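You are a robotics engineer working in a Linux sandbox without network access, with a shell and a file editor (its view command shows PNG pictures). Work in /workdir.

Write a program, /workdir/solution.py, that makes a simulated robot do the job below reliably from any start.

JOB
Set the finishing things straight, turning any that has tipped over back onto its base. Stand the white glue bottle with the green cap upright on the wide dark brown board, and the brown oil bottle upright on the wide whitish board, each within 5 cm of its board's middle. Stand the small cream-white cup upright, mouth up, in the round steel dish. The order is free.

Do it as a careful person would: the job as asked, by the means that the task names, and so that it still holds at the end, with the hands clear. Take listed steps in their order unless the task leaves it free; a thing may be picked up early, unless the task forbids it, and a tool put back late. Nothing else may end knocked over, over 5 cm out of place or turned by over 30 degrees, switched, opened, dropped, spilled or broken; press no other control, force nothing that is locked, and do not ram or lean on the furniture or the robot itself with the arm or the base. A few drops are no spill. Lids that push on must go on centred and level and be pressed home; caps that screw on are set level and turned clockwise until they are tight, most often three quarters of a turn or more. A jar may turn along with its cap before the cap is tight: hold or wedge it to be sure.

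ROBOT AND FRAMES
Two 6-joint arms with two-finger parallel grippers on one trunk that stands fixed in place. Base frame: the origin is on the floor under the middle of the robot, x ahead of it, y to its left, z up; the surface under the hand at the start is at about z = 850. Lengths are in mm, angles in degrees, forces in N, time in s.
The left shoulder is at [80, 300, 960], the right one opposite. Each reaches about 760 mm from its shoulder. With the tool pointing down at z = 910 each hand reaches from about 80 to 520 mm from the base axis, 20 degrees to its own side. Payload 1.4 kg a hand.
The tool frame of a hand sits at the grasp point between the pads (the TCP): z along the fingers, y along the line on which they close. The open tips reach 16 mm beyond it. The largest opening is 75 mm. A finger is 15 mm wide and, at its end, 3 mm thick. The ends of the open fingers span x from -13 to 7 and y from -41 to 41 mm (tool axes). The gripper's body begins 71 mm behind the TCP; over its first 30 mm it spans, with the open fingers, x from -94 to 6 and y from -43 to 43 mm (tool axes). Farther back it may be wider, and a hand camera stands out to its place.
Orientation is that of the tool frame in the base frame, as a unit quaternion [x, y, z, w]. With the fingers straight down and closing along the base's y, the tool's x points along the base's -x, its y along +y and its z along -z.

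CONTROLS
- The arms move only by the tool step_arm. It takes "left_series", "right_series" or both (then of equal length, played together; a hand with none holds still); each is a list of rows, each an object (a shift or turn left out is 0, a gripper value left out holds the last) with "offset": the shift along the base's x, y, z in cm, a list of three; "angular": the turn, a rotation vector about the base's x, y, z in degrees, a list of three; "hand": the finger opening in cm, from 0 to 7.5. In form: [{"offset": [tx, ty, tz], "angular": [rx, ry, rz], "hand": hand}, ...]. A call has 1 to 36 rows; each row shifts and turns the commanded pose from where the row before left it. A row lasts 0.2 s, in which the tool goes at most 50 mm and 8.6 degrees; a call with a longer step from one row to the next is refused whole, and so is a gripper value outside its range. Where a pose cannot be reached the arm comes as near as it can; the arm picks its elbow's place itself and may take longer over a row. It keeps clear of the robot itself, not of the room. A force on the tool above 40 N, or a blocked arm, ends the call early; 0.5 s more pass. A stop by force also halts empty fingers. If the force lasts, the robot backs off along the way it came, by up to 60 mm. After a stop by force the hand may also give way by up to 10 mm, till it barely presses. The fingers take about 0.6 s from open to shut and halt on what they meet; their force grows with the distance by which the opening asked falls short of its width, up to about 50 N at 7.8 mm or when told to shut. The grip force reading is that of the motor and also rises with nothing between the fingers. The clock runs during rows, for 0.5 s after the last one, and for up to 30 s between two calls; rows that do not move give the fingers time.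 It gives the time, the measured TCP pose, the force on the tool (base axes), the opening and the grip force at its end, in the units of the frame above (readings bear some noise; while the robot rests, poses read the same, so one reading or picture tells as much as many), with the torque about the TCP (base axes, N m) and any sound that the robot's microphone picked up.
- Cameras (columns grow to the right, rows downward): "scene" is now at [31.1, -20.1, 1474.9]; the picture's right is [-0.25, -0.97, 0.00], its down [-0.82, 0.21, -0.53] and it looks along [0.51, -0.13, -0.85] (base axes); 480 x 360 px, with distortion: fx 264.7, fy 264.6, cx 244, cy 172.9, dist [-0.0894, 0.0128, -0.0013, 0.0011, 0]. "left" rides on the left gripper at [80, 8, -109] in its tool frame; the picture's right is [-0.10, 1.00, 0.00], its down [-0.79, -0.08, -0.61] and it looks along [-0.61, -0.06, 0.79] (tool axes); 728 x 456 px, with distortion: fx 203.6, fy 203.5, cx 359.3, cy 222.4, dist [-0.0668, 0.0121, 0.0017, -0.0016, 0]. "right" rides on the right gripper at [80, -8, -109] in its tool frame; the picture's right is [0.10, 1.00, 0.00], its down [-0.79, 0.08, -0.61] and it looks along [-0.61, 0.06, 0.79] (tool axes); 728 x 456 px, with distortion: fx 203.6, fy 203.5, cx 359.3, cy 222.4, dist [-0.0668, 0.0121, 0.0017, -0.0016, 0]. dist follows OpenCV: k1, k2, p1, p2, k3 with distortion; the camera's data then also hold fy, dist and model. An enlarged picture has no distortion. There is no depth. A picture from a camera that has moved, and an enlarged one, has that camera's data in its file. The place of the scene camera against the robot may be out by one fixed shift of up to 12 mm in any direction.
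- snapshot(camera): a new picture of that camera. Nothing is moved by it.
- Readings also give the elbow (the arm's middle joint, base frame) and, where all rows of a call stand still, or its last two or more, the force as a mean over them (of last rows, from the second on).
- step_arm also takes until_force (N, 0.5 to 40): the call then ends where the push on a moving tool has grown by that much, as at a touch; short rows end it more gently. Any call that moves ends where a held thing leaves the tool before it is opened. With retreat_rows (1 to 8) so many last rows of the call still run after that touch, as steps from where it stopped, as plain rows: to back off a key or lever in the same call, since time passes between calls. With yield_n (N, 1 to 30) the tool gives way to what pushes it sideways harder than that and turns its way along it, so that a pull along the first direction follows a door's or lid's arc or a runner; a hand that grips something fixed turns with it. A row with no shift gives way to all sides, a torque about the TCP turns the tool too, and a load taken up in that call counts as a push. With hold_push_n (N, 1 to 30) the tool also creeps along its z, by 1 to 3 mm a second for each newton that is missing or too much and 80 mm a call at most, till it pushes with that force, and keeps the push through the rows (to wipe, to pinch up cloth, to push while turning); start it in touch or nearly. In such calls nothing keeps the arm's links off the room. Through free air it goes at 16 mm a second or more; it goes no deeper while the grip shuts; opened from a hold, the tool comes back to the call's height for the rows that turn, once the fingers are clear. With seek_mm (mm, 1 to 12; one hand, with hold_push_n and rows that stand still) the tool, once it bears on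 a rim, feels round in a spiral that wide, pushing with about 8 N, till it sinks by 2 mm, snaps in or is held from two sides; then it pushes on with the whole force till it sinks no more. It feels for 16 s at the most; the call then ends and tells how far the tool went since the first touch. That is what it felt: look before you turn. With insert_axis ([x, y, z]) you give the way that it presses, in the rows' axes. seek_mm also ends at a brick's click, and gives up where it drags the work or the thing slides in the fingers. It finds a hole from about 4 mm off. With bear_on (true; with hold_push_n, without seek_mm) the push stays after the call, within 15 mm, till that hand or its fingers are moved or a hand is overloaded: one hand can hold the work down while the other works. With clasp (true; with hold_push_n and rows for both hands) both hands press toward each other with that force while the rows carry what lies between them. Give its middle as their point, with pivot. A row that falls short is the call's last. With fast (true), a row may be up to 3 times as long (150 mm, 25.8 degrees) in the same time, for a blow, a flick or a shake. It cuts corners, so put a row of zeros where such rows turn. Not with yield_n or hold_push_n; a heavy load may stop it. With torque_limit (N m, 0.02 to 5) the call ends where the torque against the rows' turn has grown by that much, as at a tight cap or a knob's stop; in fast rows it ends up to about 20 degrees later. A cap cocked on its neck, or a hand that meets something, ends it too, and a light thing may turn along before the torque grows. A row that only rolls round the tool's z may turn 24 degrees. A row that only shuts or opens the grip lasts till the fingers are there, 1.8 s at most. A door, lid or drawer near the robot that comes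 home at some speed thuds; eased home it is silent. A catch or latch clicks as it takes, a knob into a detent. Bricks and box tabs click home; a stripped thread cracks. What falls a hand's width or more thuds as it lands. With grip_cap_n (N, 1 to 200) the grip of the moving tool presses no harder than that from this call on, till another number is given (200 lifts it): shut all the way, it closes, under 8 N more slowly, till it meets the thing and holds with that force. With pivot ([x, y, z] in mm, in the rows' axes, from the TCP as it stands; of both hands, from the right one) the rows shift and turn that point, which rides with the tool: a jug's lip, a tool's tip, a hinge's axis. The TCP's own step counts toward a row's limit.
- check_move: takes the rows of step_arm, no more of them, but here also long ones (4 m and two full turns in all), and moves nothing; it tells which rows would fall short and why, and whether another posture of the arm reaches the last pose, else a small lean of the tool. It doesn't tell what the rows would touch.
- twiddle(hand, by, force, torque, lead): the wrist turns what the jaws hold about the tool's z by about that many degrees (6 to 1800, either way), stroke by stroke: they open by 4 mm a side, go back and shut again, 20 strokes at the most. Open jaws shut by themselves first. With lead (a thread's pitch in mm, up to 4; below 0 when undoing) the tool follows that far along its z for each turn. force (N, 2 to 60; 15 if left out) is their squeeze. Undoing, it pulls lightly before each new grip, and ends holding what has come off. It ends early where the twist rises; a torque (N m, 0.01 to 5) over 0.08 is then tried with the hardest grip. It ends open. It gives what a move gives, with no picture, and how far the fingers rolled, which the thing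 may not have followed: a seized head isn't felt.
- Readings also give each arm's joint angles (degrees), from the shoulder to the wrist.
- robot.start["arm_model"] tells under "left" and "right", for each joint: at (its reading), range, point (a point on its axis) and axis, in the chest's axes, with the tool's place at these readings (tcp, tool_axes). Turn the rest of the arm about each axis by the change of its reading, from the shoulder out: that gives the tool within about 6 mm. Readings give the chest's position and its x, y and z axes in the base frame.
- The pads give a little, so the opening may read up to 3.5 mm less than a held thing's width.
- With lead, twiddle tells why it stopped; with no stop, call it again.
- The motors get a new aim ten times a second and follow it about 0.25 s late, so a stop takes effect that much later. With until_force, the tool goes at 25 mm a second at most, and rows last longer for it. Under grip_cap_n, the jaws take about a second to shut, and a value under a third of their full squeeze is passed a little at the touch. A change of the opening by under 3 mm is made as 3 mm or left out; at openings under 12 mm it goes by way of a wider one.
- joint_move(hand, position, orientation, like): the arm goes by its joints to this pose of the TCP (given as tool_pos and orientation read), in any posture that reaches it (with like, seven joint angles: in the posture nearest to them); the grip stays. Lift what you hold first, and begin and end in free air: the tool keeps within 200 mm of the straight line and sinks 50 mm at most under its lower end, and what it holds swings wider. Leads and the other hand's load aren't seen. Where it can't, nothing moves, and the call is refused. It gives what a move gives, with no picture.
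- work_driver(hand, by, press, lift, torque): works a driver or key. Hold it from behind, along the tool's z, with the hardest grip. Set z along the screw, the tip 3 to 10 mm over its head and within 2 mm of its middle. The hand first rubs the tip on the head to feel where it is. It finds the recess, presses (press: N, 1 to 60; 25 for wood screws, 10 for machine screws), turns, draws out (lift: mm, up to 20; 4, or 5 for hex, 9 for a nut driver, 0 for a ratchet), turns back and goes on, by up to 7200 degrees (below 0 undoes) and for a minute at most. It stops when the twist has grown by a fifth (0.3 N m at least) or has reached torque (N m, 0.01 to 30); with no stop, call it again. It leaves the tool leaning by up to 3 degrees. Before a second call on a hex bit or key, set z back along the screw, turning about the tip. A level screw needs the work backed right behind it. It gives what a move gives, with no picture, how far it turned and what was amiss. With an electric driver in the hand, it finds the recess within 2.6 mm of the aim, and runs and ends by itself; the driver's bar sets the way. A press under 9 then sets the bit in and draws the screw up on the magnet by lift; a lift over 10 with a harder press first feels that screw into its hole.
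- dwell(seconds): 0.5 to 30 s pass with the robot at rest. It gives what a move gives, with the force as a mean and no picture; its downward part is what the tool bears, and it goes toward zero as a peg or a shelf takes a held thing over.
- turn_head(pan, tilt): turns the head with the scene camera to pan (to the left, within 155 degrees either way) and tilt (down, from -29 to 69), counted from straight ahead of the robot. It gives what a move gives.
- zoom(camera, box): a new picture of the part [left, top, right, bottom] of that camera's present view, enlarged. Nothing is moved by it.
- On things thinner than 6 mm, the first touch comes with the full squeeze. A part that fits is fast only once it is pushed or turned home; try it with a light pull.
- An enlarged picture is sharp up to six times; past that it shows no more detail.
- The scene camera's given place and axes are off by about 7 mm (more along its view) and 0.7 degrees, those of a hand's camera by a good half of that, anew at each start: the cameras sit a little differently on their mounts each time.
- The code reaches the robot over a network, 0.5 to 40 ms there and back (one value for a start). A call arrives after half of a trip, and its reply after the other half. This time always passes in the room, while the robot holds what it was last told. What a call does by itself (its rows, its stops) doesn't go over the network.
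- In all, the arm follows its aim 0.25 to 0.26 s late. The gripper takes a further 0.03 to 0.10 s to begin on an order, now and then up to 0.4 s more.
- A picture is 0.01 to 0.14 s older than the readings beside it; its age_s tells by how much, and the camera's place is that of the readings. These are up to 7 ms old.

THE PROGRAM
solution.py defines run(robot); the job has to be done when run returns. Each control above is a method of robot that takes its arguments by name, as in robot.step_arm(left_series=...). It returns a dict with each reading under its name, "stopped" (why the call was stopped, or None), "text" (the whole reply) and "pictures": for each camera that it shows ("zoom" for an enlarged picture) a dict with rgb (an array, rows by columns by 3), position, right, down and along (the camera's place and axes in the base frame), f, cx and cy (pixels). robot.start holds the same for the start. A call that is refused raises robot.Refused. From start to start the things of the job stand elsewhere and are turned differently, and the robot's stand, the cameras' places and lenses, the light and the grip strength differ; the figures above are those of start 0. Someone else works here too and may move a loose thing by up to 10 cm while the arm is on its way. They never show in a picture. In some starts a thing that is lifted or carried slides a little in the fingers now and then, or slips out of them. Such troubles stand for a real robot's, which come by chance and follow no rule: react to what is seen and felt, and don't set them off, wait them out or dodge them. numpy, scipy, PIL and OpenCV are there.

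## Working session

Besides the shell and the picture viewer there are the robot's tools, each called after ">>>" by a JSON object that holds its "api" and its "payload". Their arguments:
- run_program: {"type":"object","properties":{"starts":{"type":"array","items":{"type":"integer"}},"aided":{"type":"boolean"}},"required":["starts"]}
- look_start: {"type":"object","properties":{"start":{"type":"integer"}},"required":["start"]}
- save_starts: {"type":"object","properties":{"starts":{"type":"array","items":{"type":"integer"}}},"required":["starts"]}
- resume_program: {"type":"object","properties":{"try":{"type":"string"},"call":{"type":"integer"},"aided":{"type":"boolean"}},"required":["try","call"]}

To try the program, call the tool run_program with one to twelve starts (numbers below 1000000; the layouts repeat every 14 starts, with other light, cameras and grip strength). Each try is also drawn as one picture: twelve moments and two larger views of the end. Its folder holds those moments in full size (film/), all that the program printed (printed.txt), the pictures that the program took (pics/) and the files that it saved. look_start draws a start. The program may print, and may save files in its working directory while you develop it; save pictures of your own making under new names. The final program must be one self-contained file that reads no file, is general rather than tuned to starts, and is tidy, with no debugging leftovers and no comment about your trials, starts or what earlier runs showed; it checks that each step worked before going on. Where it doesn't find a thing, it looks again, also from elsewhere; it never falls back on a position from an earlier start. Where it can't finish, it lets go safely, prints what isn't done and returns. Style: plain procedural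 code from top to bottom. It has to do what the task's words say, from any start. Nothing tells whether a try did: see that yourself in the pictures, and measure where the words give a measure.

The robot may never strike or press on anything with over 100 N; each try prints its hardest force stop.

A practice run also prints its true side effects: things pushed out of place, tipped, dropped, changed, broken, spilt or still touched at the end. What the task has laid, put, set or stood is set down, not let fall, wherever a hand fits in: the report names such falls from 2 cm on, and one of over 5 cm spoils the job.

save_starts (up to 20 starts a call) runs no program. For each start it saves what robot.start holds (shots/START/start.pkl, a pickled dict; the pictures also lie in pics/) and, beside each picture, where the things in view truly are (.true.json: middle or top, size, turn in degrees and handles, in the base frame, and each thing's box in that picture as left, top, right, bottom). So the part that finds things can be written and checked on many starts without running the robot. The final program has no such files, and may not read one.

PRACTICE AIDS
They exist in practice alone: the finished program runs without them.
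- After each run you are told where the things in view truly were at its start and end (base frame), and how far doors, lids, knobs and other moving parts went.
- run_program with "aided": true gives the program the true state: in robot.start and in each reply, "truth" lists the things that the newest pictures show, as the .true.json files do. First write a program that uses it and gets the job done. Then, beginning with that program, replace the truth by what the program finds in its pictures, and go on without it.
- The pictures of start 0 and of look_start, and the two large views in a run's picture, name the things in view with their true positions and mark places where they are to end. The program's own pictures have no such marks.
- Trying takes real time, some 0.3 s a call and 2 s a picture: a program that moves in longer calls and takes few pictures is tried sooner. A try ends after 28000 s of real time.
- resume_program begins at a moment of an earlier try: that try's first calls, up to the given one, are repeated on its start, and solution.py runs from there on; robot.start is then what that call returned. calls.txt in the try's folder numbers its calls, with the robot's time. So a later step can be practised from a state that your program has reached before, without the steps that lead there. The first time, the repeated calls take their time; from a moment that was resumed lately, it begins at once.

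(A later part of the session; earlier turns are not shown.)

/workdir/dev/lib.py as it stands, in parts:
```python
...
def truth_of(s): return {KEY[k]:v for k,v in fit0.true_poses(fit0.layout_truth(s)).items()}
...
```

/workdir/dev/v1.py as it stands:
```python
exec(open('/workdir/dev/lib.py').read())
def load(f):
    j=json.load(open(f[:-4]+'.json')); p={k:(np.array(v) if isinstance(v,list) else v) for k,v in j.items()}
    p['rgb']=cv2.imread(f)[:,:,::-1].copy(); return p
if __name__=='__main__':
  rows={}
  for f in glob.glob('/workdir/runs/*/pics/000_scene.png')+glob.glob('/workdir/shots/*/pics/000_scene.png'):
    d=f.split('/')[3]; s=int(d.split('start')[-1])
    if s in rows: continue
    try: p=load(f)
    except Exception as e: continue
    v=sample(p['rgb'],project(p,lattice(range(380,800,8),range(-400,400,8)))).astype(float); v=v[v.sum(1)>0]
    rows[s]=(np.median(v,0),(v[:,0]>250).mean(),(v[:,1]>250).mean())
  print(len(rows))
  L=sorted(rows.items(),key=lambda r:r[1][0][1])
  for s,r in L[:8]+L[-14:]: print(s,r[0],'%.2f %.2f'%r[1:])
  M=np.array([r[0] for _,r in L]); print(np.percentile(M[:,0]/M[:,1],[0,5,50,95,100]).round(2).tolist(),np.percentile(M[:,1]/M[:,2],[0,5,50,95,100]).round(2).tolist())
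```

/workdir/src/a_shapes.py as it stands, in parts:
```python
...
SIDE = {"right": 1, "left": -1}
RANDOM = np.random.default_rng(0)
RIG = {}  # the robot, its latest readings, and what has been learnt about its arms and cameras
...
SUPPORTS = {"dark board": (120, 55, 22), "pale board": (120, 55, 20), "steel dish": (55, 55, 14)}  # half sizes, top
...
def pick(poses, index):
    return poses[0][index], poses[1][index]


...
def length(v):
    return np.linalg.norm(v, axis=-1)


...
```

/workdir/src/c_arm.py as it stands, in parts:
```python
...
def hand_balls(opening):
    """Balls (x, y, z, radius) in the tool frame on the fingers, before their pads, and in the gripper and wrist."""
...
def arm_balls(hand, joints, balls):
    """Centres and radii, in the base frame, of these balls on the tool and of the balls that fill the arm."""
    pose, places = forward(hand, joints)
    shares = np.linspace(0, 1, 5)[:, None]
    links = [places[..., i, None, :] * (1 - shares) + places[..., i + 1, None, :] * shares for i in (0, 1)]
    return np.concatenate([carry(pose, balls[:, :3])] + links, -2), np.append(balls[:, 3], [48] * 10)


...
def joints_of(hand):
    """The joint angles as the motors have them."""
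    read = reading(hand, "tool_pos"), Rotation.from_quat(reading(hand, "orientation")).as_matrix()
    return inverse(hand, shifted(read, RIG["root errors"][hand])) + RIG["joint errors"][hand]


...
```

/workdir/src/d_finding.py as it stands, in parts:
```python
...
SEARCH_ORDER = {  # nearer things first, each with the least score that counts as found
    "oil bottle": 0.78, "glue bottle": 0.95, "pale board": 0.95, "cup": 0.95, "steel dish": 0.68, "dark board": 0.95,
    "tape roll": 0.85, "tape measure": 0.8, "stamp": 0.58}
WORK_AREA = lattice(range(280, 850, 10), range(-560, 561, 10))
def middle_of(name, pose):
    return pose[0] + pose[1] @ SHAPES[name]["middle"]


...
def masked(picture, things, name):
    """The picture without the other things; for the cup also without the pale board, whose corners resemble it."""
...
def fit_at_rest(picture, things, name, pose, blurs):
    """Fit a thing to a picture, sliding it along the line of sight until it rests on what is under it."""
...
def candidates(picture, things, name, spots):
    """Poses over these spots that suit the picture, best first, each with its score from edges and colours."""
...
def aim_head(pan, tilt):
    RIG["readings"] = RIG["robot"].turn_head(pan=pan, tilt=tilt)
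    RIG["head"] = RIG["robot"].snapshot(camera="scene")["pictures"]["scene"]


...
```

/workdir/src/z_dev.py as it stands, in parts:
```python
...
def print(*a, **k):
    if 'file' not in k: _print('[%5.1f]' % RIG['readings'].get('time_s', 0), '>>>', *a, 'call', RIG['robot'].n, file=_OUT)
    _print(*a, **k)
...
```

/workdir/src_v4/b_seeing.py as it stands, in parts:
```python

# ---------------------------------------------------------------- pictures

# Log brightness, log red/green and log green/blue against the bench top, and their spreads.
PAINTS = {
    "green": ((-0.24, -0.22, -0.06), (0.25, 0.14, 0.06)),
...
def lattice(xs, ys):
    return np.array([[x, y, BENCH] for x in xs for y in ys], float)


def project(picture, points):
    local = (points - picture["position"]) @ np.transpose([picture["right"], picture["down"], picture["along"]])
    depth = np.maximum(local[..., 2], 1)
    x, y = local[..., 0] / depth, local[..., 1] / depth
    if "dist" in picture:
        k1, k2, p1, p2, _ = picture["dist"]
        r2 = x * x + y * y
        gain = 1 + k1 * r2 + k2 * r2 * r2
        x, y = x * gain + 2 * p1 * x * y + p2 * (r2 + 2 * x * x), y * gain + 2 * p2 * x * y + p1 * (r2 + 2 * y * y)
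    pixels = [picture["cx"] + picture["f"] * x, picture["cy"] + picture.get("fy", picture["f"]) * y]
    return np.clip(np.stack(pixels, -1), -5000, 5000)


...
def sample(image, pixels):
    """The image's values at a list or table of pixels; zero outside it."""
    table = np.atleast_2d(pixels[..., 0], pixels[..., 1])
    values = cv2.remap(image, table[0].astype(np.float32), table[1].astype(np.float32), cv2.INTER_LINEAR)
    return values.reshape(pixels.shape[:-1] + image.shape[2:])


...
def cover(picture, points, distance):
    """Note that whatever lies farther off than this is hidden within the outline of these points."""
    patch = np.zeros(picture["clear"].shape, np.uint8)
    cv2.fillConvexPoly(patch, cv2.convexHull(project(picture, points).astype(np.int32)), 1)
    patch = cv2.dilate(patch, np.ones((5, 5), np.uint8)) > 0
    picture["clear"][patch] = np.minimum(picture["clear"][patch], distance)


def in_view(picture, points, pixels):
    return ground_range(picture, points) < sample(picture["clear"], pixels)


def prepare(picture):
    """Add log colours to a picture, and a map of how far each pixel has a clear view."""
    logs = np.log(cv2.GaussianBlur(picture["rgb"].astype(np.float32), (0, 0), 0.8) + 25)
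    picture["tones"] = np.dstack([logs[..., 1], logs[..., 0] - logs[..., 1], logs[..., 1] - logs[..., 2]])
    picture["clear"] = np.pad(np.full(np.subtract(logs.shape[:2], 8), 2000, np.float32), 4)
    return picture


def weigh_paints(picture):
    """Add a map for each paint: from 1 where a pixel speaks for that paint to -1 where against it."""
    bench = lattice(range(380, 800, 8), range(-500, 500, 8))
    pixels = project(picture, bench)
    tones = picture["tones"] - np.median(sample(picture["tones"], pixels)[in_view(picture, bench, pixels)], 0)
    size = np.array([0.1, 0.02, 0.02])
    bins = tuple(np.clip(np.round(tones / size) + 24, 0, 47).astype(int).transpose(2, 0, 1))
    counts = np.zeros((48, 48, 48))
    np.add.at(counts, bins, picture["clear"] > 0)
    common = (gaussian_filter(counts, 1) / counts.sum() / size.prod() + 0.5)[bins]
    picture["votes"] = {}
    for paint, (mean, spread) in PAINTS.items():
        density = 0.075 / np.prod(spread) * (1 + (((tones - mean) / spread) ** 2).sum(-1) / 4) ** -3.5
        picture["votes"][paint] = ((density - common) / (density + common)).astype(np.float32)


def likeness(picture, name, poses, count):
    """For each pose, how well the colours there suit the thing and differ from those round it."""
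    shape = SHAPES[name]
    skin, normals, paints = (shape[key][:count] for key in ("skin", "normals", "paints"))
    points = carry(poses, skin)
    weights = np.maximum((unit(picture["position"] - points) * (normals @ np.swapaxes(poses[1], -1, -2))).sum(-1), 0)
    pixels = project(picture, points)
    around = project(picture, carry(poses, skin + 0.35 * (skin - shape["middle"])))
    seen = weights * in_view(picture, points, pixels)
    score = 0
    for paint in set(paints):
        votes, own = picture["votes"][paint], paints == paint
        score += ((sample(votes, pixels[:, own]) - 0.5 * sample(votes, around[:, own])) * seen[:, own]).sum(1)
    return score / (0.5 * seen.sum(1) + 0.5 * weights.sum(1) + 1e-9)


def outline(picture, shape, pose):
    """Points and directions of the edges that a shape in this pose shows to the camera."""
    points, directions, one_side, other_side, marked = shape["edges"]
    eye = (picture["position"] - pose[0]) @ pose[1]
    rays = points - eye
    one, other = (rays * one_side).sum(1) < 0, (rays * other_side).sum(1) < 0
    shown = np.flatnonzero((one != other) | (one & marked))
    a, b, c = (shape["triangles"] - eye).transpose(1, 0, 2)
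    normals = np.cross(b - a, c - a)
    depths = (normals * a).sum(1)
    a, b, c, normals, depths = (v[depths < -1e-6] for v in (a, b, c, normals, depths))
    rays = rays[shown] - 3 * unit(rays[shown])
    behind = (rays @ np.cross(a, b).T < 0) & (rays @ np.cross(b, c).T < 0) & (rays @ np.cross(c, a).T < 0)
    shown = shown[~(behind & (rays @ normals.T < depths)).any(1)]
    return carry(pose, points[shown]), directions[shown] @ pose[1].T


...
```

>>> {"api": "save_starts", "payload": {"starts": [1023,1024,1025,1026,1027,1028,1029,1030,1031,1032,1034,1036,1037,1038,1039,1040,1041,1042,1043,1044]}}

```text
shots/1023: start.pkl, pics/000_scene.true.json, pics/000_right.true.json, pics/000_left.true.json
shots/1024: start.pkl, pics/000_scene.true.json, pics/000_right.true.json, pics/000_left.true.json
shots/1025: start.pkl, pics/000_scene.true.json, pics/000_right.true.json, pics/000_left.true.json
shots/1026: start.pkl, pics/000_scene.true.json, pics/000_right.true.json, pics/000_left.true.json
shots/1027: start.pkl, pics/000_scene.true.json, pics/000_right.true.json, pics/000_left.true.json
shots/1028: start.pkl, pics/000_scene.true.json, pics/000_right.true.json, pics/000_left.true.json
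shots/1029: start.pkl, pics/000_scene.true.json, pics/000_right.true.json, pics/000_left.true.json
shots/1030: start.pkl, pics/000_scene.true.json, pics/000_right.true.json, pics/000_left.true.json
shots/1031: start.pkl, pics/000_scene.true.json, pics/000_right.true.json, pics/000_left.true.json
shots/1032: start.pkl, pics/000_scene.true.json, pics/000_right.true.json, pics/000_left.true.json
shots/1034: start.pkl, pics/000_scene.true.json, pics/000_right.true.json, pics/000_left.true.json
shots/1036: start.pkl, pics/000_scene.true.json, pics/000_right.true.json, pics/000_left.true.json
shots/1037: start.pkl, pics/000_scene.true.json, pics/000_right.true.json, pics/000_left.true.json
shots/1038: start.pkl, pics/000_scene.true.json, pics/000_right.true.json, pics/000_left.true.json
shots/1039: start.pkl, pics/000_scene.true.json, pics/000_right.true.json, pics/000_left.true.json
shots/1040: start.pkl, pics/000_scene.true.json, pics/000_right.true.json, pics/000_left.true.json
shots/1041: start.pkl, pics/000_scene.true.json, pics/000_right.true.json, pics/000_left.true.json
shots/1042: start.pkl, pics/000_scene.true.json, pics/000_right.true.json, pics/000_left.true.json
shots/1043: start.pkl, pics/000_scene.true.json, pics/000_right.true.json, pics/000_left.true.json
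shots/1044: start.pkl, pics/000_scene.true.json, pics/000_right.true.json, pics/000_left.true.json
```

>>> {"api": "save_starts", "payload": {"starts": [1045,1046,1048,1050,1051,1052,1053,1054,1055,1056,1057,1058,1059,1060,1062,1064,1065,1066,1067,1068]}}

```text
shots/1045: start.pkl, pics/000_scene.true.json, pics/000_right.true.json, pics/000_left.true.json
shots/1046: start.pkl, pics/000_scene.true.json, pics/000_right.true.json, pics/000_left.true.json
shots/1048: start.pkl, pics/000_scene.true.json, pics/000_right.true.json, pics/000_left.true.json
shots/1050: start.pkl, pics/000_scene.true.json, pics/000_right.true.json, pics/000_left.true.json
shots/1051: start.pkl, pics/000_scene.true.json, pics/000_right.true.json, pics/000_left.true.json
shots/1052: start.pkl, pics/000_scene.true.json, pics/000_right.true.json, pics/000_left.true.json
shots/1053: start.pkl, pics/000_scene.true.json, pics/000_right.true.json, pics/000_left.true.json
shots/1054: start.pkl, pics/000_scene.true.json, pics/000_right.true.json, pics/000_left.true.json
shots/1055: start.pkl, pics/000_scene.true.json, pics/000_right.true.json, pics/000_left.true.json
shots/1056: start.pkl, pics/000_scene.true.json, pics/000_right.true.json, pics/000_left.true.json
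shots/1057: start.pkl, pics/000_scene.true.json, pics/000_right.true.json, pics/000_left.true.json
shots/1058: start.pkl, pics/000_scene.true.json, pics/000_right.true.json, pics/000_left.true.json
shots/1059: start.pkl, pics/000_scene.true.json, pics/000_right.true.json, pics/000_left.true.json
shots/1060: start.pkl, pics/000_scene.true.json, pics/000_right.true.json, pics/000_left.true.json
shots/1062: start.pkl, pics/000_scene.true.json, pics/000_right.true.json, pics/000_left.true.json
shots/1064: start.pkl, pics/000_scene.true.json, pics/000_right.true.json, pics/000_left.true.json
shots/1065: start.pkl, pics/000_scene.true.json, pics/000_right.true.json, pics/000_left.true.json
shots/1066: start.pkl, pics/000_scene.true.json, pics/000_right.true.json, pics/000_left.true.json
shots/1067: start.pkl, pics/000_scene.true.json, pics/000_right.true.json, pics/000_left.true.json
shots/1068: start.pkl, pics/000_scene.true.json, pics/000_right.true.json, pics/000_left.true.json
```

>>> {"api": "save_starts", "payload": {"starts": [1069,1070,1071,1072,1073,1074,1076,1078,1079,1080,1081,1082,1083,1084,1085,1086,1087,1088,1090,1092]}}

```text
shots/1069: start.pkl, pics/000_scene.true.json, pics/000_right.true.json, pics/000_left.true.json
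shots/1070: start.pkl, pics/000_scene.true.json, pics/000_right.true.json, pics/000_left.true.json
shots/1071: start.pkl, pics/000_scene.true.json, pics/000_right.true.json, pics/000_left.true.json
shots/1072: start.pkl, pics/000_scene.true.json, pics/000_right.true.json, pics/000_left.true.json
shots/1073: start.pkl, pics/000_scene.true.json, pics/000_right.true.json, pics/000_left.true.json
shots/1074: start.pkl, pics/000_scene.true.json, pics/000_right.true.json, pics/000_left.true.json
shots/1076: start.pkl, pics/000_scene.true.json, pics/000_right.true.json, pics/000_left.true.json
shots/1078: start.pkl, pics/000_scene.true.json, pics/000_right.true.json, pics/000_left.true.json
shots/1079: start.pkl, pics/000_scene.true.json, pics/000_right.true.json, pics/000_left.true.json
shots/1080: start.pkl, pics/000_scene.true.json, pics/000_right.true.json, pics/000_left.true.json
shots/1081: start.pkl, pics/000_scene.true.json, pics/000_right.true.json, pics/000_left.true.json
shots/1082: start.pkl, pics/000_scene.true.json, pics/000_right.true.json, pics/000_left.true.json
shots/1083: start.pkl, pics/000_scene.true.json, pics/000_right.true.json, pics/000_left.true.json
shots/1084: start.pkl, pics/000_scene.true.json, pics/000_right.true.json, pics/000_left.true.json
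shots/1085: start.pkl, pics/000_scene.true.json, pics/000_right.true.json, pics/000_left.true.json
shots/1086: start.pkl, pics/000_scene.true.json, pics/000_right.true.json, pics/000_left.true.json
shots/1087: start.pkl, pics/000_scene.true.json, pics/000_right.true.json, pics/000_left.true.json
shots/1088: start.pkl, pics/000_scene.true.json, pics/000_right.true.json, pics/000_left.true.json
shots/1090: start.pkl, pics/000_scene.true.json, pics/000_right.true.json, pics/000_left.true.json
shots/1092: start.pkl, pics/000_scene.true.json, pics/000_right.true.json, pics/000_left.true.json
```

>>> {"api": "save_starts", "payload": {"starts": [1093,1094,1095,1096,1097,1098,1099,1100,1101,1102,1104,1106,1107,1108,1109,1110,1111,1112,1113,1114]}}

```text
shots/1093: start.pkl, pics/000_scene.true.json, pics/000_right.true.json, pics/000_left.true.json
shots/1094: start.pkl, pics/000_scene.true.json, pics/000_right.true.json, pics/000_left.true.json
shots/1095: start.pkl, pics/000_scene.true.json, pics/000_right.true.json, pics/000_left.true.json
shots/1096: start.pkl, pics/000_scene.true.json, pics/000_right.true.json, pics/000_left.true.json
shots/1097: start.pkl, pics/000_scene.true.json, pics/000_right.true.json, pics/000_left.true.json
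shots/1098: start.pkl, pics/000_scene.true.json, pics/000_right.true.json, pics/000_left.true.json
shots/1099: start.pkl, pics/000_scene.true.json, pics/000_right.true.json, pics/000_left.true.json
shots/1100: start.pkl, pics/000_scene.true.json, pics/000_right.true.json, pics/000_left.true.json
shots/1101: start.pkl, pics/000_scene.true.json, pics/000_right.true.json, pics/000_left.true.json
shots/1102: start.pkl, pics/000_scene.true.json, pics/000_right.true.json, pics/000_left.true.json
shots/1104: start.pkl, pics/000_scene.true.json, pics/000_right.true.json, pics/000_left.true.json
shots/1106: start.pkl, pics/000_scene.true.json, pics/000_right.true.json, pics/000_left.true.json
shots/1107: start.pkl, pics/000_scene.true.json, pics/000_right.true.json, pics/000_left.true.json
shots/1108: start.pkl, pics/000_scene.true.json, pics/000_right.true.json, pics/000_left.true.json
shots/1109: start.pkl, pics/000_scene.true.json, pics/000_right.true.json, pics/000_left.true.json
shots/1110: start.pkl, pics/000_scene.true.json, pics/000_right.true.json, pics/000_left.true.json
shots/1111: start.pkl, pics/000_scene.true.json, pics/000_right.true.json, pics/000_left.true.json
shots/1112: start.pkl, pics/000_scene.true.json, pics/000_right.true.json, pics/000_left.true.json
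shots/1113: start.pkl, pics/000_scene.true.json, pics/000_right.true.json, pics/000_left.true.json
shots/1114: start.pkl, pics/000_scene.true.json, pics/000_right.true.json, pics/000_left.true.json
```

>>> {"api": "save_starts", "payload": {"starts": [1115,1116,1118,1120,1121,1122,1123,1124,1125,1126,1127,1128,1129,1130,1132,1134,1135,1136,1137,1138]}}

```text
shots/1115: start.pkl, pics/000_scene.true.json, pics/000_right.true.json, pics/000_left.true.json
shots/1116: start.pkl, pics/000_scene.true.json, pics/000_right.true.json, pics/000_left.true.json
shots/1118: start.pkl, pics/000_scene.true.json, pics/000_right.true.json, pics/000_left.true.json
shots/1120: start.pkl, pics/000_scene.true.json, pics/000_right.true.json, pics/000_left.true.json
shots/1121: start.pkl, pics/000_scene.true.json, pics/000_right.true.json, pics/000_left.true.json
shots/1122: start.pkl, pics/000_scene.true.json, pics/000_right.true.json, pics/000_left.true.json
shots/1123: start.pkl, pics/000_scene.true.json, pics/000_right.true.json, pics/000_left.true.json
shots/1124: start.pkl, pics/000_scene.true.json, pics/000_right.true.json, pics/000_left.true.json
shots/1125: start.pkl, pics/000_scene.true.json, pics/000_right.true.json, pics/000_left.true.json
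shots/1126: start.pkl, pics/000_scene.true.json, pics/000_right.true.json, pics/000_left.true.json
shots/1127: start.pkl, pics/000_scene.true.json, pics/000_right.true.json, pics/000_left.true.json
shots/1128: start.pkl, pics/000_scene.true.json, pics/000_right.true.json, pics/000_left.true.json
shots/1129: start.pkl, pics/000_scene.true.json, pics/000_right.true.json, pics/000_left.true.json
shots/1130: start.pkl, pics/000_scene.true.json, pics/000_right.true.json, pics/000_left.true.json
shots/1132: start.pkl, pics/000_scene.true.json, pics/000_right.true.json, pics/000_left.true.json
shots/1134: start.pkl, pics/000_scene.true.json, pics/000_right.true.json, pics/000_left.true.json
shots/1135: start.pkl, pics/000_scene.true.json, pics/000_right.true.json, pics/000_left.true.json
shots/1136: start.pkl, pics/000_scene.true.json, pics/000_right.true.json, pics/000_left.true.json
shots/1137: start.pkl, pics/000_scene.true.json, pics/000_right.true.json, pics/000_left.true.json
shots/1138: start.pkl, pics/000_scene.true.json, pics/000_right.true.json, pics/000_left.true.json
```

```bash
cd /workdir; export OMP_NUM_THREADS=1; python dev/v1.py
```

```text
196
1116 [131. 111.  90.] 0.00 0.00
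10 [148. 119.  89.] 0.00 0.00
1038 [142. 119.  96.] 0.00 0.00
1067 [139. 121.  99.] 0.00 0.00
1045 [140. 121.  99.] 0.00 0.00
79 [145. 123. 100.] 0.00 0.00
84 [144. 123.  98.] 0.00 0.00
1020 [131. 123. 107.] 0.00 0.00
1014 [222. 206. 182.] 0.01 0.01
85 [233. 211. 175.] 0.39 0.19
1072 [235. 216. 189.] 0.30 0.13
58 [237.5 217.  183. ] 0.37 0.23
50 [233. 218. 184.] 0.00 0.00
1051 [244. 218. 186.] 0.46 0.16
20 [250. 219. 179.] 0.50 0.26
1031 [245. 219. 174.] 0.44 0.15
18 [240. 220. 187.] 0.45 0.29
1073 [249. 223. 180.] 0.48 0.29
1120 [251. 225. 195.] 0.50 0.28
1098 [234. 230. 193.] 0.00 0.31
1064 [252.  230.5 193. ] 0.51 0.33
87 [253. 237. 202.] 0.52 0.44
[1.02, 1.08, 1.15, 1.21, 1.34] [1.12, 1.14, 1.21, 1.29, 1.36]
```

```bash
cd /workdir; export OMP_NUM_THREADS=1; python - <<'E'
import cv2,numpy as np
a=cv2.imread('runs/016_start87/pics/016_zoom.png')[40:240]
a=cv2.resize(a,None,fx=2.6,fy=2.6,interpolation=cv2.INTER_CUBIC)
b=np.hstack([cv2.resize(cv2.imread(f'shots/{s}/pics/000_scene.png'),(416,312)) for s in (1064,1098,1120)])
cv2.imwrite('dev/t.png',np.vstack([a,b]))
E
cat > dev/v2.py <<'E'
exec(open('/workdir/dev/v1.py').read().split("if __name__")[0])
v=prepare(load('/workdir/runs/016_start87/pics/016_zoom.png')); weigh_paints(v)
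T=truth_of(87)
for n in SEARCH_ORDER:
    c=candidates(v,{},n,WORK_AREA)
    pose,e=fit_at_rest(v,{},n,T[n],(4,3,2,1.5,1,1))
    print(n,'need',SEARCH_ORDER[n],'best %.2f'%c[0][0],'err',middle_of(n,c[0][1])-middle_of(n,T[n]),'| at truth edges %.2f colour %.2f'%(e,likeness(v,n,pick(pose,None),300)[0]))
E
python dev/v2.py
```

```text
oil bottle need 0.78 best 0.31 err [ -61.5 -415.     0. ] | at truth edges 0.47 colour -0.34
glue bottle need 0.95 best 0.08 err [-207.1  805.1    1. ] | at truth edges 0.20 colour -0.34
pale board need 0.95 best 0.31 err [-283.8   31.7    0. ] | at truth edges 0.31 colour -0.17
cup need 0.95 best 0.65 err [  44.8 -281.4   -0.7] | at truth edges 0.49 colour -0.31
steel dish need 0.68 best 0.62 err [ 34.1 -11.6   0. ] | at truth edges 0.35 colour -0.21
dark board need 0.95 best 0.57 err [ 118.8 -546.8    0. ] | at truth edges 0.38 colour -0.06
tape roll need 0.85 best 0.67 err [27.5 -1.5  0. ] | at truth edges 0.37 colour -0.40
tape measure need 0.8 best 1.10 err [28.2 -6.6  0.5] | at truth edges 0.40 colour -0.09
stamp need 0.58 best 0.48 err [ -31.4 -230.7    0. ] | at truth edges 0.33 colour -0.25
```

View /workdir/dev/t.png

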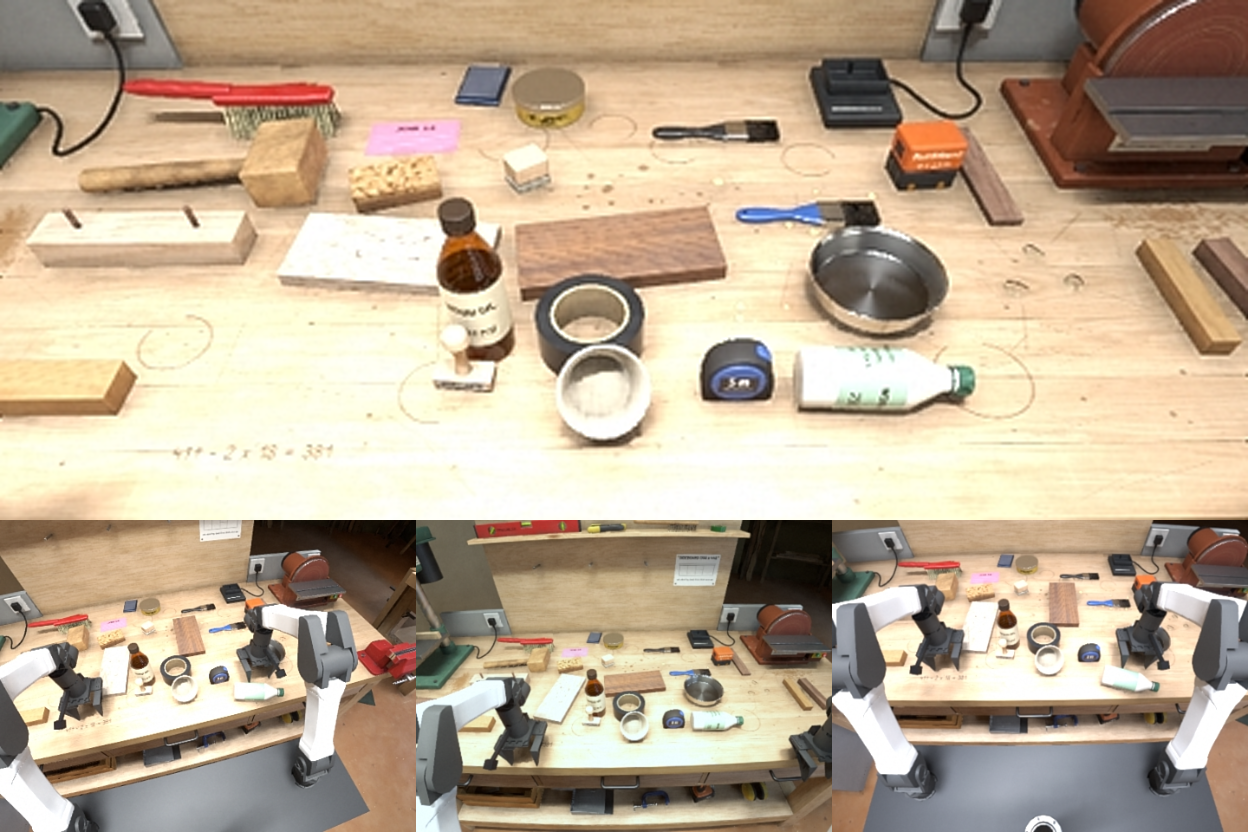

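```bash
cd /workdir; export OMP_NUM_THREADS=1; cat > dev/v3.py <<'E'
exec(open('/workdir/dev/v1.py').read().split("if __name__")[0])
for s in (87,1064,1098,1120,1073,1014,1072,18,1116):
    p=load(f'/workdir/shots/{s}/pics/000_scene.png'); b=cv2.GaussianBlur(p['rgb'].astype(np.float32),(0,0),0.8)
    v=sample(b,project(p,lattice(range(380,800,8),range(-500,500,8)))); v=v[v.sum(1)>0]
    print(s,'bench pct 50/70/90/97',np.percentile(v,[50,70,90,97],axis=0).round().astype(int).tolist(),'pic 99/99.7/99.95',np.percentile(b.reshape(-1,3),[99,99.7,99.95],axis=0).round().astype(int).tolist())
    o=v[np.argsort(v[:,2])]; print('     by blue:',[np.median(c,0).round().astype(int).tolist() for c in np.array_split(o,10)[2:]])
E
python dev/v3.py
```

```text
87 bench pct 50/70/90/97 [[242, 220, 189], [254, 254, 232], [255, 255, 254], [255, 255, 255]] pic 99/99.7/99.95 [[255, 255, 255], [255, 255, 255], [255, 255, 255]]
     by blue: [[115, 110, 102], [189, 166, 142], [228, 196, 168], [253, 240, 202], [254, 253, 222], [255, 254, 242], [254, 254, 253], [255, 255, 255]]
1064 bench pct 50/70/90/97 [[241, 219, 185], [254, 248, 211], [255, 255, 244], [255, 255, 254]] pic 99/99.7/99.95 [[255, 255, 255], [255, 255, 255], [255, 255, 255]]
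     by blue: [[119, 109, 97], [201, 165, 135], [233, 205, 172], [253, 232, 193], [254, 245, 205], [254, 253, 217], [255, 254, 232], [255, 255, 253]]
1098 bench pct 50/70/90/97 [[232, 226, 189], [239, 246, 217], [241, 255, 248], [242, 255, 254]] pic 99/99.7/99.95 [[242, 255, 254], [243, 255, 255], [244, 255, 255]]
     by blue: [[144, 131, 104], [191, 166, 136], [228, 215, 178], [238, 234, 197], [240, 244, 210], [240, 251, 225], [240, 254, 241], [240, 255, 253]]
1120 bench pct 50/70/90/97 [[236, 211, 186], [254, 242, 210], [255, 255, 245], [255, 255, 254]] pic 99/99.7/99.95 [[255, 255, 255], [255, 255, 255], [255, 255, 255]]
     by blue: [[109, 101, 96], [193, 160, 136], [226, 198, 172], [252, 225, 193], [254, 238, 204], [254, 250, 216], [255, 254, 232], [255, 255, 253]]
1073 bench pct 50/70/90/97 [[245, 220, 177], [254, 245, 202], [255, 255, 231], [255, 255, 242]] pic 99/99.7/99.95 [[255, 255, 255], [255, 255, 255], [255, 255, 255]]
     by blue: [[160, 135, 105], [197, 162, 131], [241, 208, 168], [253, 229, 184], [254, 241, 196], [254, 251, 209], [255, 254, 224], [255, 255, 238]]
1014 bench pct 50/70/90/97 [[220, 203, 178], [240, 225, 202], [247, 242, 228], [249, 246, 238]] pic 99/99.7/99.95 [[248, 246, 243], [249, 248, 247], [250, 251, 250]]
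     by blue: [[123, 110, 98], [169, 144, 127], [208, 189, 168], [232, 211, 186], [240, 222, 197], [245, 231, 209], [247, 240, 222], [247, 244, 234]]
1072 bench pct 50/70/90/97 [[232, 212, 184], [248, 232, 206], [254, 250, 237], [255, 254, 249]] pic 99/99.7/99.95 [[255, 254, 254], [255, 255, 255], [255, 255, 255]]
     by blue: [[176, 147, 128], [196, 171, 152], [229, 205, 177], [241, 219, 190], [247, 228, 201], [252, 238, 213], [254, 247, 228], [254, 253, 246]]
18 bench pct 50/70/90/97 [[224, 199, 171], [254, 243, 207], [255, 255, 244], [255, 255, 254]] pic 99/99.7/99.95 [[255, 255, 255], [255, 255, 255], [255, 255, 255]]
     by blue: [[113, 109, 99], [188, 160, 134], [214, 183, 156], [246, 222, 186], [254, 239, 200], [254, 251, 215], [255, 255, 234], [255, 255, 253]]
1116 bench pct 50/70/90/97 [[130, 110, 90], [145, 123, 101], [159, 139, 120], [171, 153, 138]] pic 99/99.7/99.95 [[195, 196, 203], [204, 205, 210], [211, 211, 215]]
     by blue: [[97, 76, 63], [112, 93, 76], [129, 107, 86], [138, 115, 93], [145, 121, 99], [150, 127, 104], [157, 133, 112], [162, 146, 131]]
```

```bash
cd /workdir; export OMP_NUM_THREADS=1 OPENBLAS_NUM_THREADS=1; rm -rf src_v5; cp -r src src_v5; python - <<'E'
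def rep(f,a,b):
    s=open('src/'+f).read(); assert s.count(a)==1,(f,a,s.count(a)); open('src/'+f,'w').write(s.replace(a,b))
rep('b_seeing.py','''# Log brightness, log red/green and log green/blue against the bench top, and their spreads.
PAINTS = {''','''# A tone is a colour's log brightness, log red/green and log green/blue.
LOGS_TO_TONES = np.array([[0, 1, 0], [1, -1, 1], [0, 0, -1]], np.float32)
TONES_TO_LOGS = np.linalg.inv(LOGS_TO_TONES)
TONE_STEPS = np.array([0.1, 0.02, 0.02])
SCATTER = RANDOM.normal(size=(4000, 3)) / np.sqrt(RANDOM.chisquare(4, (4000, 1)) / 4)
PAINTS = {  # tones against the bench top, and their spreads''')
rep('b_seeing.py','''    """Add log colours to a picture, and a map of how far each pixel has a clear view."""''','''    """Add tones to a picture, and a map of how far each pixel has a clear view."""''')
rep('b_seeing.py','''    picture["tones"] = np.dstack([logs[..., 1], logs[..., 0] - logs[..., 1], logs[..., 1] - logs[..., 2]])
''','''    picture["tones"] = logs @ LOGS_TO_TONES
''')
s=open('src/b_seeing.py').read()
a=s.index('def weigh_paints'); b=s.index('def likeness')
s=s[:a]+'''def tone_bins(tones):
    return tuple(np.moveaxis(np.clip(np.round(tones / TONE_STEPS) + 24, 0, 47).astype(int), -1, 0))


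def tone_density(tones, counted):
    """A table, by tone_bins, of how densely the counted ones among these tones lie."""
    counts = np.zeros((48, 48, 48))
    np.add.at(counts, tone_bins(tones[counted]), 1)
    return gaussian_filter(counts, 1) / counted.size / TONE_STEPS.prod()


def bench_tone(picture, ceiling):
    """The bench top's tone, with its hue taken from where no colour reaches the camera's ceiling."""
    bench = lattice(range(380, 800, 8), range(-500, 500, 8))
    pixels = project(picture, bench)
    tones = sample(picture["tones"], pixels)[in_view(picture, bench, pixels)]
    brightness, glare = np.median(tones[:, 0]), (tones @ TONES_TO_LOGS - ceiling).max(1)
    plain = (glare <= max(-0.03, np.percentile(glare, 20))) & (tones[:, 0] > brightness - 0.4)
    return np.append(brightness, np.median(tones[plain, 1:], 0))


def weigh_paints(picture):
    """Add a map for each paint: from 1 where a pixel speaks for that paint to -1 where against it.

    In strong light a paint also shows as what is left of it when its colours are cut off at the ceiling.
    """
    ceiling = np.percentile(picture["tones"] @ TONES_TO_LOGS, 99.8, axis=(0, 1))
    bench = bench_tone(picture, ceiling)
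    tones, clear = picture["tones"] - bench, picture["clear"] > 0
    bins = tone_bins(tones)
    common = tone_density(tones, clear)[bins] / clear.mean() + 0.5
    picture["votes"] = {}
    for paint, (mean, spread) in PAINTS.items():
        shades = (bench + mean + SCATTER * spread) @ TONES_TO_LOGS
        density = tone_density(np.minimum(shades, ceiling) @ LOGS_TO_TONES - bench, (shades > ceiling).any(1))[bins]
        density += 0.075 / np.prod(spread) * (1 + (((tones - mean) / spread) ** 2).sum(-1) / 4) ** -3.5
        picture["votes"][paint] = ((density - common) / (density + common)).astype(np.float32)


'''+s[b:]
open('src/b_seeing.py','w').write(s)
E
cat > dev/v4.py <<'E'
exec(open('/workdir/dev/v1.py').read().split("if __name__")[0])
_o=open('/workdir/src_v5/b_seeing.py').read(); exec(_o[_o.index('def weigh_paints'):_o.index('def likeness')].replace('def weigh_paints','def weigh_old'))
def shot(s):
    st=pickle.load(open(f'/workdir/shots/{s}/start.pkl','rb')); RIG['readings']=st
    p=prepare(dict(st['pictures']['scene'])); a=np.arange(13)/2
    around=np.outer(np.cos(a),p['right'])+np.outer(np.sin(a),p['down'])
    for h in SIDE:
        for c,r in zip(*arm_balls(h,joints_of(h),hand_balls(75))):
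            if (c-p['position'])@p['along']>2*r: cover(p,c+(1.15*r+8)*around,0)
    return p
def runview(s):
    d=sorted(glob.glob(f'/workdir/runs/*_start{s}/pics/013_zoom.png'))[-1]
    return prepare(load(d))
def scores(v,T):
    out={}; things={}
    for n in SEARCH_ORDER:
        pic=masked(v,things,n); c=candidates(pic,things,n,WORK_AREA)
        d=np.array([length(middle_of(n,p)-middle_of(n,T[n])) for _,p in c]); sc=np.array([s for s,_ in c])
        good=d<50
        if good.any():
            i=np.flatnonzero(good)[0]; things[n]=c[i][1]
            out[n]=(sc[i],likeness(pic,n,pick(c[i][1],None),300)[0],sc[~good].max(initial=-1))
        else: out[n]=(-1,-1,sc.max())
    return out
def line(o): return ' | '.join('%5.2f %5.2f %5.2f'%v for v in o.values())
if __name__=='__main__':
    for a in sys.argv[2:]:
        s=int(a[1:]); v=(shot if a[0]=='s' else runview)(s); T=truth_of(s%14)
        for tag,f in (('old',weigh_old),('new',weigh_paints)):
            if tag in sys.argv[1]:
                f(v); print('%-6s'%a,tag,line(scores(v,T)),flush=True)
E
python dev/v4.py oldnew r87 r20 r58 r85 r50 r79 > dev/o1 2>&1 & python dev/v4.py oldnew s1064 s1098 s1120 s1073 r84 r73 > dev/o2 2>&1; wait; echo "oil .78 | glue .95 | pale .95 | cup .95 | dish .68 | dark .95 | roll .85 | measure .8 | stamp .58   (true, colour, false)"; cat dev/o1 dev/o2
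```

```text
oil .78 | glue .95 | pale .95 | cup .95 | dish .68 | dark .95 | roll .85 | measure .8 | stamp .58   (true, colour, false)
r87    old -1.00 -1.00  0.22 | -1.00 -1.00  0.04 | -1.00 -1.00  0.32 | -1.00 -1.00  0.64 |  0.61 -0.07  0.30 | -1.00 -1.00  0.59 |  0.64 -0.05  0.31 |  1.09  0.26  0.53 |  0.35  0.17  0.48
r87    new  0.90  0.30  0.69 |  1.38  0.74  0.84 |  1.20  0.54  0.85 |  1.04  0.41  0.76 |  1.03  0.36  0.47 |  1.29  0.62  1.02 |  1.19  0.42  0.36 |  1.32  0.49  0.74 | -1.00 -1.00  0.67
r20    old  0.92  0.29  0.47 | -1.00 -1.00  0.09 |  1.31  0.60  0.42 |  1.15  0.53 -1.00 |  0.00  0.00  0.11 |  1.18  0.55  0.88 |  1.19  0.43  0.14 |  0.40  0.05  0.21 | -1.00 -1.00  0.44
r20    new  0.96  0.33  0.49 | -1.00 -1.00  0.53 |  1.48  0.77  0.73 |  1.33  0.60 -1.00 |  0.00  0.00  0.10 |  1.18  0.55  0.90 |  1.21  0.43  0.12 |  0.40  0.03  0.22 |  0.85  0.14  0.75
r58    old  0.89  0.25  0.47 |  1.37  0.63 -1.00 |  1.36  0.64  0.46 |  1.15  0.59  0.69 |  0.96  0.21  0.51 |  1.32  0.62  0.48 |  1.12  0.38  0.26 |  1.20  0.37  0.60 |  0.42  0.20  0.44
r58    new  0.98  0.34  0.59 |  1.55  0.81  0.84 |  1.36  0.64  0.54 |  1.23  0.70 -1.00 |  0.99  0.24  0.47 |  1.41  0.71  0.96 |  1.21  0.45  0.41 |  1.24  0.42  0.61 | -1.00 -1.00  0.88
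r85    old  0.88  0.34  0.48 |  1.49  0.76 -1.00 |  1.33  0.58  0.65 |  1.20  0.62 -1.00 |  1.11  0.44  0.20 |  1.34  0.66  0.82 |  1.18  0.48  0.40 |  1.25  0.43  0.68 |  0.55  0.21  0.51
r85    new  0.89  0.34  0.45 |  1.62  0.90  0.74 |  1.50  0.75  0.88 |  1.25  0.61 -1.00 |  1.07  0.40  0.37 |  1.33  0.65  0.83 |  1.19  0.48  0.39 |  1.25  0.43  0.72 |  0.59  0.25  0.84
r50    old -1.00 -1.00  0.40 |  1.49  0.76  0.82 |  1.02  0.44  0.88 |  1.15  0.49  0.72 |  1.04  0.32  0.41 |  1.29  0.57  0.92 |  1.17  0.41  0.36 |  1.20  0.37  0.45 |  0.44  0.15  0.74
r50    new  0.96  0.32  0.50 |  1.53  0.80  0.78 |  1.29  0.58  0.82 |  1.20  0.54 -1.00 |  1.13  0.41  0.42 |  1.36  0.65  1.08 |  1.25  0.48  0.30 |  1.27  0.43  0.63 | -1.00 -1.00  0.58
r79    old  1.17  0.48  0.58 |  1.59  0.85  0.65 |  1.35  0.64  0.99 |  1.43  0.75 -1.00 |  1.11  0.41  0.42 |  1.25  0.58  0.89 |  1.32  0.54  0.39 |  1.06  0.39  0.63 |  0.88  0.30  0.55
r79    new  1.18  0.48  0.59 |  1.59  0.85  0.91 |  1.35  0.63  0.99 |  1.43  0.77 -1.00 |  1.10  0.42  0.42 |  1.25  0.57  0.88 |  1.31  0.55  0.41 |  1.06  0.39  0.64 |  0.88  0.30  0.66
s1064  old -1.00 -1.00  0.48 |  0.48 -0.13  0.34 | -1.00 -1.00  0.37 | -1.00 -1.00  0.57 | -1.00 -1.00  0.34 | -1.00 -1.00  0.49 | -1.00 -1.00  0.22 |  1.00  0.25  0.59 | -1.00 -1.00  0.74
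s1064  new  0.75  0.24  0.57 |  1.17  0.57  0.84 |  1.40  0.63  0.82 |  0.97  0.44  0.75 | -1.00 -1.00  0.40 |  1.38  0.66 -1.00 |  1.15  0.43  0.33 |  1.21  0.48  0.71 | -1.00 -1.00  0.82
s1098  old -1.00 -1.00  0.37 | -1.00 -1.00  0.29 |  1.07  0.43  0.73 | -1.00 -1.00  0.69 |  0.63  0.00  0.40 |  0.88  0.14  0.50 | -1.00 -1.00  0.23 |  1.04  0.26  0.59 |  0.57  0.35  0.62
s1098  new  0.73  0.21  0.48 |  1.27  0.69  0.81 |  1.33  0.65  0.71 |  1.03  0.41  0.80 |  0.89  0.26  0.51 |  1.37  0.67  1.08 |  1.04  0.33  0.42 |  1.20  0.42  0.65 | -1.00 -1.00  0.71
s1120  old -1.00 -1.00  0.37 |  0.58 -0.06  0.23 |  0.90  0.29  0.45 | -1.00 -1.00  0.47 |  0.00  0.00  0.40 |  0.92  0.25  0.45 |  0.79  0.11  0.38 |  0.96  0.24  0.54 | -1.00 -1.00  0.63
s1120  new  0.81  0.29  0.51 |  1.30  0.65  0.83 |  1.26  0.63  0.73 |  1.02  0.45  0.71 |  0.22  0.03  0.45 |  1.38  0.71  1.12 |  1.20  0.48  0.44 |  1.11  0.38  0.73 | -1.00 -1.00  0.77
s1073  old  0.81  0.19  0.36 |  0.70  0.08  0.07 |  1.20  0.52  0.76 | -1.00 -1.00  0.77 |  0.83  0.15  0.37 |  0.90  0.16  0.59 | -1.00 -1.00  0.30 |  1.07  0.30  0.60 |  0.60  0.31  0.64
s1073  new  1.00  0.38  0.74 |  1.39  0.76  0.67 |  1.24  0.56  0.87 |  1.20  0.54  0.68 |  1.06  0.38  0.39 |  1.30  0.56  0.91 |  1.15  0.37  0.37 |  1.23  0.46  0.73 |  0.82  0.21  0.59
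r84    old  1.12  0.41  0.59 |  1.69  0.93 -1.00 |  1.40  0.71  0.89 |  1.38  0.75 -1.00 |  1.22  0.48  0.32 |  1.37  0.78  0.99 |  1.32  0.55  0.43 |  1.09  0.39  0.63 |  0.89  0.25  0.45
r84    new  1.18  0.47  0.56 |  1.67  0.91 -1.00 |  1.40  0.71  0.90 |  1.37  0.75 -1.00 |  1.22  0.47  0.33 |  1.36  0.77  0.98 |  1.32  0.54  0.43 |  1.08  0.35  0.63 |  0.87  0.24  0.56
r73    old  1.07  0.38  0.59 |  1.62  0.88 -1.00 |  1.28  0.63  0.92 |  1.34  0.69 -1.00 |  0.95  0.27  0.61 |  1.32  0.69  0.98 |  1.41  0.68  0.34 |  1.13  0.43  0.45 |  0.80  0.24  0.50
r73    new  1.19  0.50  0.58 |  1.61  0.86 -1.00 |  1.28  0.63  0.92 |  1.38  0.71 -1.00 |  0.95  0.27  0.64 |  1.32  0.69  0.97 |  1.38  0.65  0.34 |  1.15  0.42  0.45 |  0.81  0.25  0.65
```

```bash
cd /workdir; export OMP_NUM_THREADS=1; for d in runs/009* runs/010* runs/012*; do echo -n "$(basename $d): "; grep -m6 -E 'measure #[0-9]+ stamp' $d/dev.txt | sed -E 's/.*stamp sc ([0-9.-]+) \(([^)]*)\).*err (\[[^]]*\]).*/\1(\2)\3/; s/.*stamp sc ([0-9.-]+) \(([^)]*)\).*/\1(\2)?/' | sed -E 's/\[ *(-?[0-9]+)\.[0-9 ]* +(-?[0-9]+)\.[^]]*\]/[\1,\2]/' | head -4 | tr '\n' ' '; echo " missing x$(grep -c "missing.*stamp" $d/dev.txt)"; done
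```

```text
009_start36: 1.01(0.64+0.22)[8,2] 0.24(0.07+0.22)[-102,-30]  missing x0
009_start37: 0.37(0.13+0.28)[-158,-399] 0.34(0.14+0.23)[-158,407] 0.33(0.13+0.24)[-78,-510] 0.32(0.12+0.23)[-158,-399]  missing x6
009_start38: 1.01(0.64+0.23)[-1,-17]  missing x0
009_start40: 0.93(0.61+0.18)[-1,2]  missing x0
009_start44: 1.01(0.67+0.17)[7,1]  missing x0
009_start45: 1.01(0.63+0.25)[7,0]  missing x0
009_start48: 1.08(0.69+0.24)[18,-2]  missing x0
009_start49: 1.10(0.69+0.27)[7,1]  missing x0
010_start50: 1.05(0.76+0.06)[8,12]  missing x0
010_start51: 1.06(0.66+0.28)[22,-14]  missing x0
010_start52: 1.00(0.62+0.27)[9,2]  missing x0
010_start54: 0.99(0.65+0.19)[1,-2]  missing x0
010_start56: 0.91(0.57+0.22)[2,-2] 0.58(0.36+0.15)[0,-4]  missing x0
010_start57: 0.97(0.63+0.19)[-4,-2]  missing x0
010_start58: 1.01(0.70+0.11)[7,0]  missing x0
010_start59: 1.00(0.65+0.20)[-4,-3]  missing x0
010_start60: 1.01(0.65+0.21)[0,10] 0.92(0.60+0.19)[0,9]  missing x0
010_start61: 1.07(0.69+0.21)[4,1]  missing x0
010_start62: 1.00(0.63+0.24)[3,0]  missing x0
010_start63: 1.05(0.67+0.23)[7,0]  missing x0
012_start58: 1.01(0.70+0.12)[7,0]  missing x0
012_start60: 1.02(0.66+0.22)[0,10]  missing x0
012_start61: 1.05(0.68+0.21)[3,1]  missing x0
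012_start64: 1.04(0.66+0.24)[6,-0]  missing x0
012_start65: 0.96(0.57+0.30)[12,-4] 0.70(0.41+0.25)[13,-4]  missing x0
012_start66: 0.99(0.64+0.21)[-1,-4]  missing x0
012_start68: 0.88(0.56+0.20)[-7,11] 0.36(0.18+0.18)[258,-418] 0.35(0.14+0.24)[324,-34]  missing x0
012_start70: 0.97(0.64+0.18)[3,-6]  missing x0
```

```bash
cd /workdir; export OMP_NUM_THREADS=1 OPENBLAS_NUM_THREADS=1; cat > dev/v5.py <<'E'
exec(open('/workdir/dev/v4.py').read().split("if __name__")[0])
SET='r87 r58 r85 r50 r37 r77 r64 r44 r38 s1064 s1098 s1120 s1073 s1031 s1051 s1072 s1014 s18 s20 r79 r84 r73 r80 r94 r90 r96 s1116 s1038 s1020'.split()
out={}
for a in SET[int(sys.argv[1])::2]:
    s=int(a[1:]); v=(shot if a[0]=='s' else runview)(s); T=truth_of(s%14); weigh_paints(v); things={}
    for n in list(SEARCH_ORDER)[:-1]:
        pic=masked(v,things,n); spots=WORK_AREA[length((WORK_AREA-middle_of(n,T[n]))[:,:2])<55]
        c=candidates(pic,things,n,spots)
        if c[0][0]>0.65: things[n]=c[0][1]
    out[a]=({k:x for k,x in v.items() if k!='votes'},things,T)
pickle.dump(out,open(f'/workdir/dev/set{sys.argv[1]}.pkl','wb'))
E
python dev/v5.py 0 & python dev/v5.py 1; wait
cat > dev/v6.py <<'E'
exec(open('/workdir/dev/v4.py').read().split("if __name__")[0])
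D=pickle.load(open(f'/workdir/dev/set{sys.argv[1]}.pkl','rb'))
base=open('/workdir/src/b_seeing.py').read(); base=base[base.index('def weigh_paints'):base.index('def outline')]
VAR=eval(open('/workdir/dev/var.txt').read())
for a,(v,things,T) in D.items():
    row=[]
    for tag,reps in VAR.items():
        src=base
        for x,y in reps: assert x in src; src=src.replace(x,y)
        exec(src); weigh_paints(v); n='stamp'; pic=masked(v,things,n)
        off=np.median([things[k][0]-T[k][0] for k in things if k in SUPPORTS or 'tape' in k],0)
        c=candidates(pic,things,n,WORK_AREA); d=np.array([length(p[0]-T[n][0]-off) for _,p in c]); sc=np.array([s for s,_ in c])
        good=d<25; t=sc[good].max(initial=0); row.append('%s %.2f/%.2f%s'%(tag,t,sc[d>45].max(initial=0),' ' if t>sc[d>45].max(initial=0) else '*'))
    print('%-6s'%a,' | '.join(row),flush=True)
E
cat > dev/var.txt <<'E'
{'new':[],
 'nobeech':[('(shades > ceiling).any(1))','(shades > ceiling).any(1) & (paint not in ("beech","wood","print")))')],
 'around1':[('- 0.5 * sample(votes, around','- 1.0 * sample(votes, around')],
 'local':[('    picture["votes"] = {}','    loc = np.log(cv2.medianBlur(picture["rgb"], 61).astype(np.float32) + 25) @ LOGS_TO_TONES\n    common = common + 0.075 / (0.05*0.012*0.012) * (1 + (((picture["tones"] - loc) / [0.05,0.012,0.012]) ** 2).sum(-1) / 4) ** -3.5\n    picture["votes"] = {}')]}
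E
python dev/v6.py 0 > dev/o1 2>&1 & python dev/v6.py 1 > dev/o2 2>&1; wait; cat dev/o1 dev/o2
```

```text
Traceback (most recent call last):
  File "/workdir/dev/v6.py", line 1, in <module>
    exec(open('/workdir/dev/v4.py').read().split("if __name__")[0])
    ~~~~^^^^^^^^^^^^^^^^^^^^^^^^^^^^^^^^^^^^^^^^^^^^^^^^^^^^^^^^^^^
  File "<string>", line 1
    exec(open('/workdir/dev/v1.py').read().split("
                                                 ^
SyntaxError: unterminated string literal (detected at line 1)
Traceback (most recent call last):
  File "/workdir/dev/v6.py", line 1, in <module>
    exec(open('/workdir/dev/v4.py').read().split("if __name__")[0])
    ~~~~^^^^^^^^^^^^^^^^^^^^^^^^^^^^^^^^^^^^^^^^^^^^^^^^^^^^^^^^^^^
  File "<string>", line 1
    exec(open('/workdir/dev/v1.py').read().split("
                                                 ^
SyntaxError: unterminated string literal (detected at line 1)Traceback (most recent call last):
Traceback (most recent call last):
  File "/workdir/dev/v5.py", line 1, in <module>
    exec(open('/workdir/dev/v4.py').read().split("if __name__")[0])
    ~~~~^^^^^^^^^^^^^^^^^^^^^^^^^^^^^^^^^^^^^^^^^^^^^^^^^^^^^^^^^^^
  File "/workdir/dev/v5.py", line 1, in <module>
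    exec(open('/workdir/dev/v4.py').read().split("if __name__")[0])
    ~~~~^^^^^^^^^^^^^^^^^^^^^^^^^^^^^^^^^^^^^^^^^^^^^^^^^^^^^^^^^^^
  File "<string>", line 1
  File "<string>", line 1
    exec(open('/workdir/dev/v1.py').read().split("
SyntaxError: unterminated string literal (detected at line 1)
SyntaxError: unterminated string literal (detected at line 1)
```

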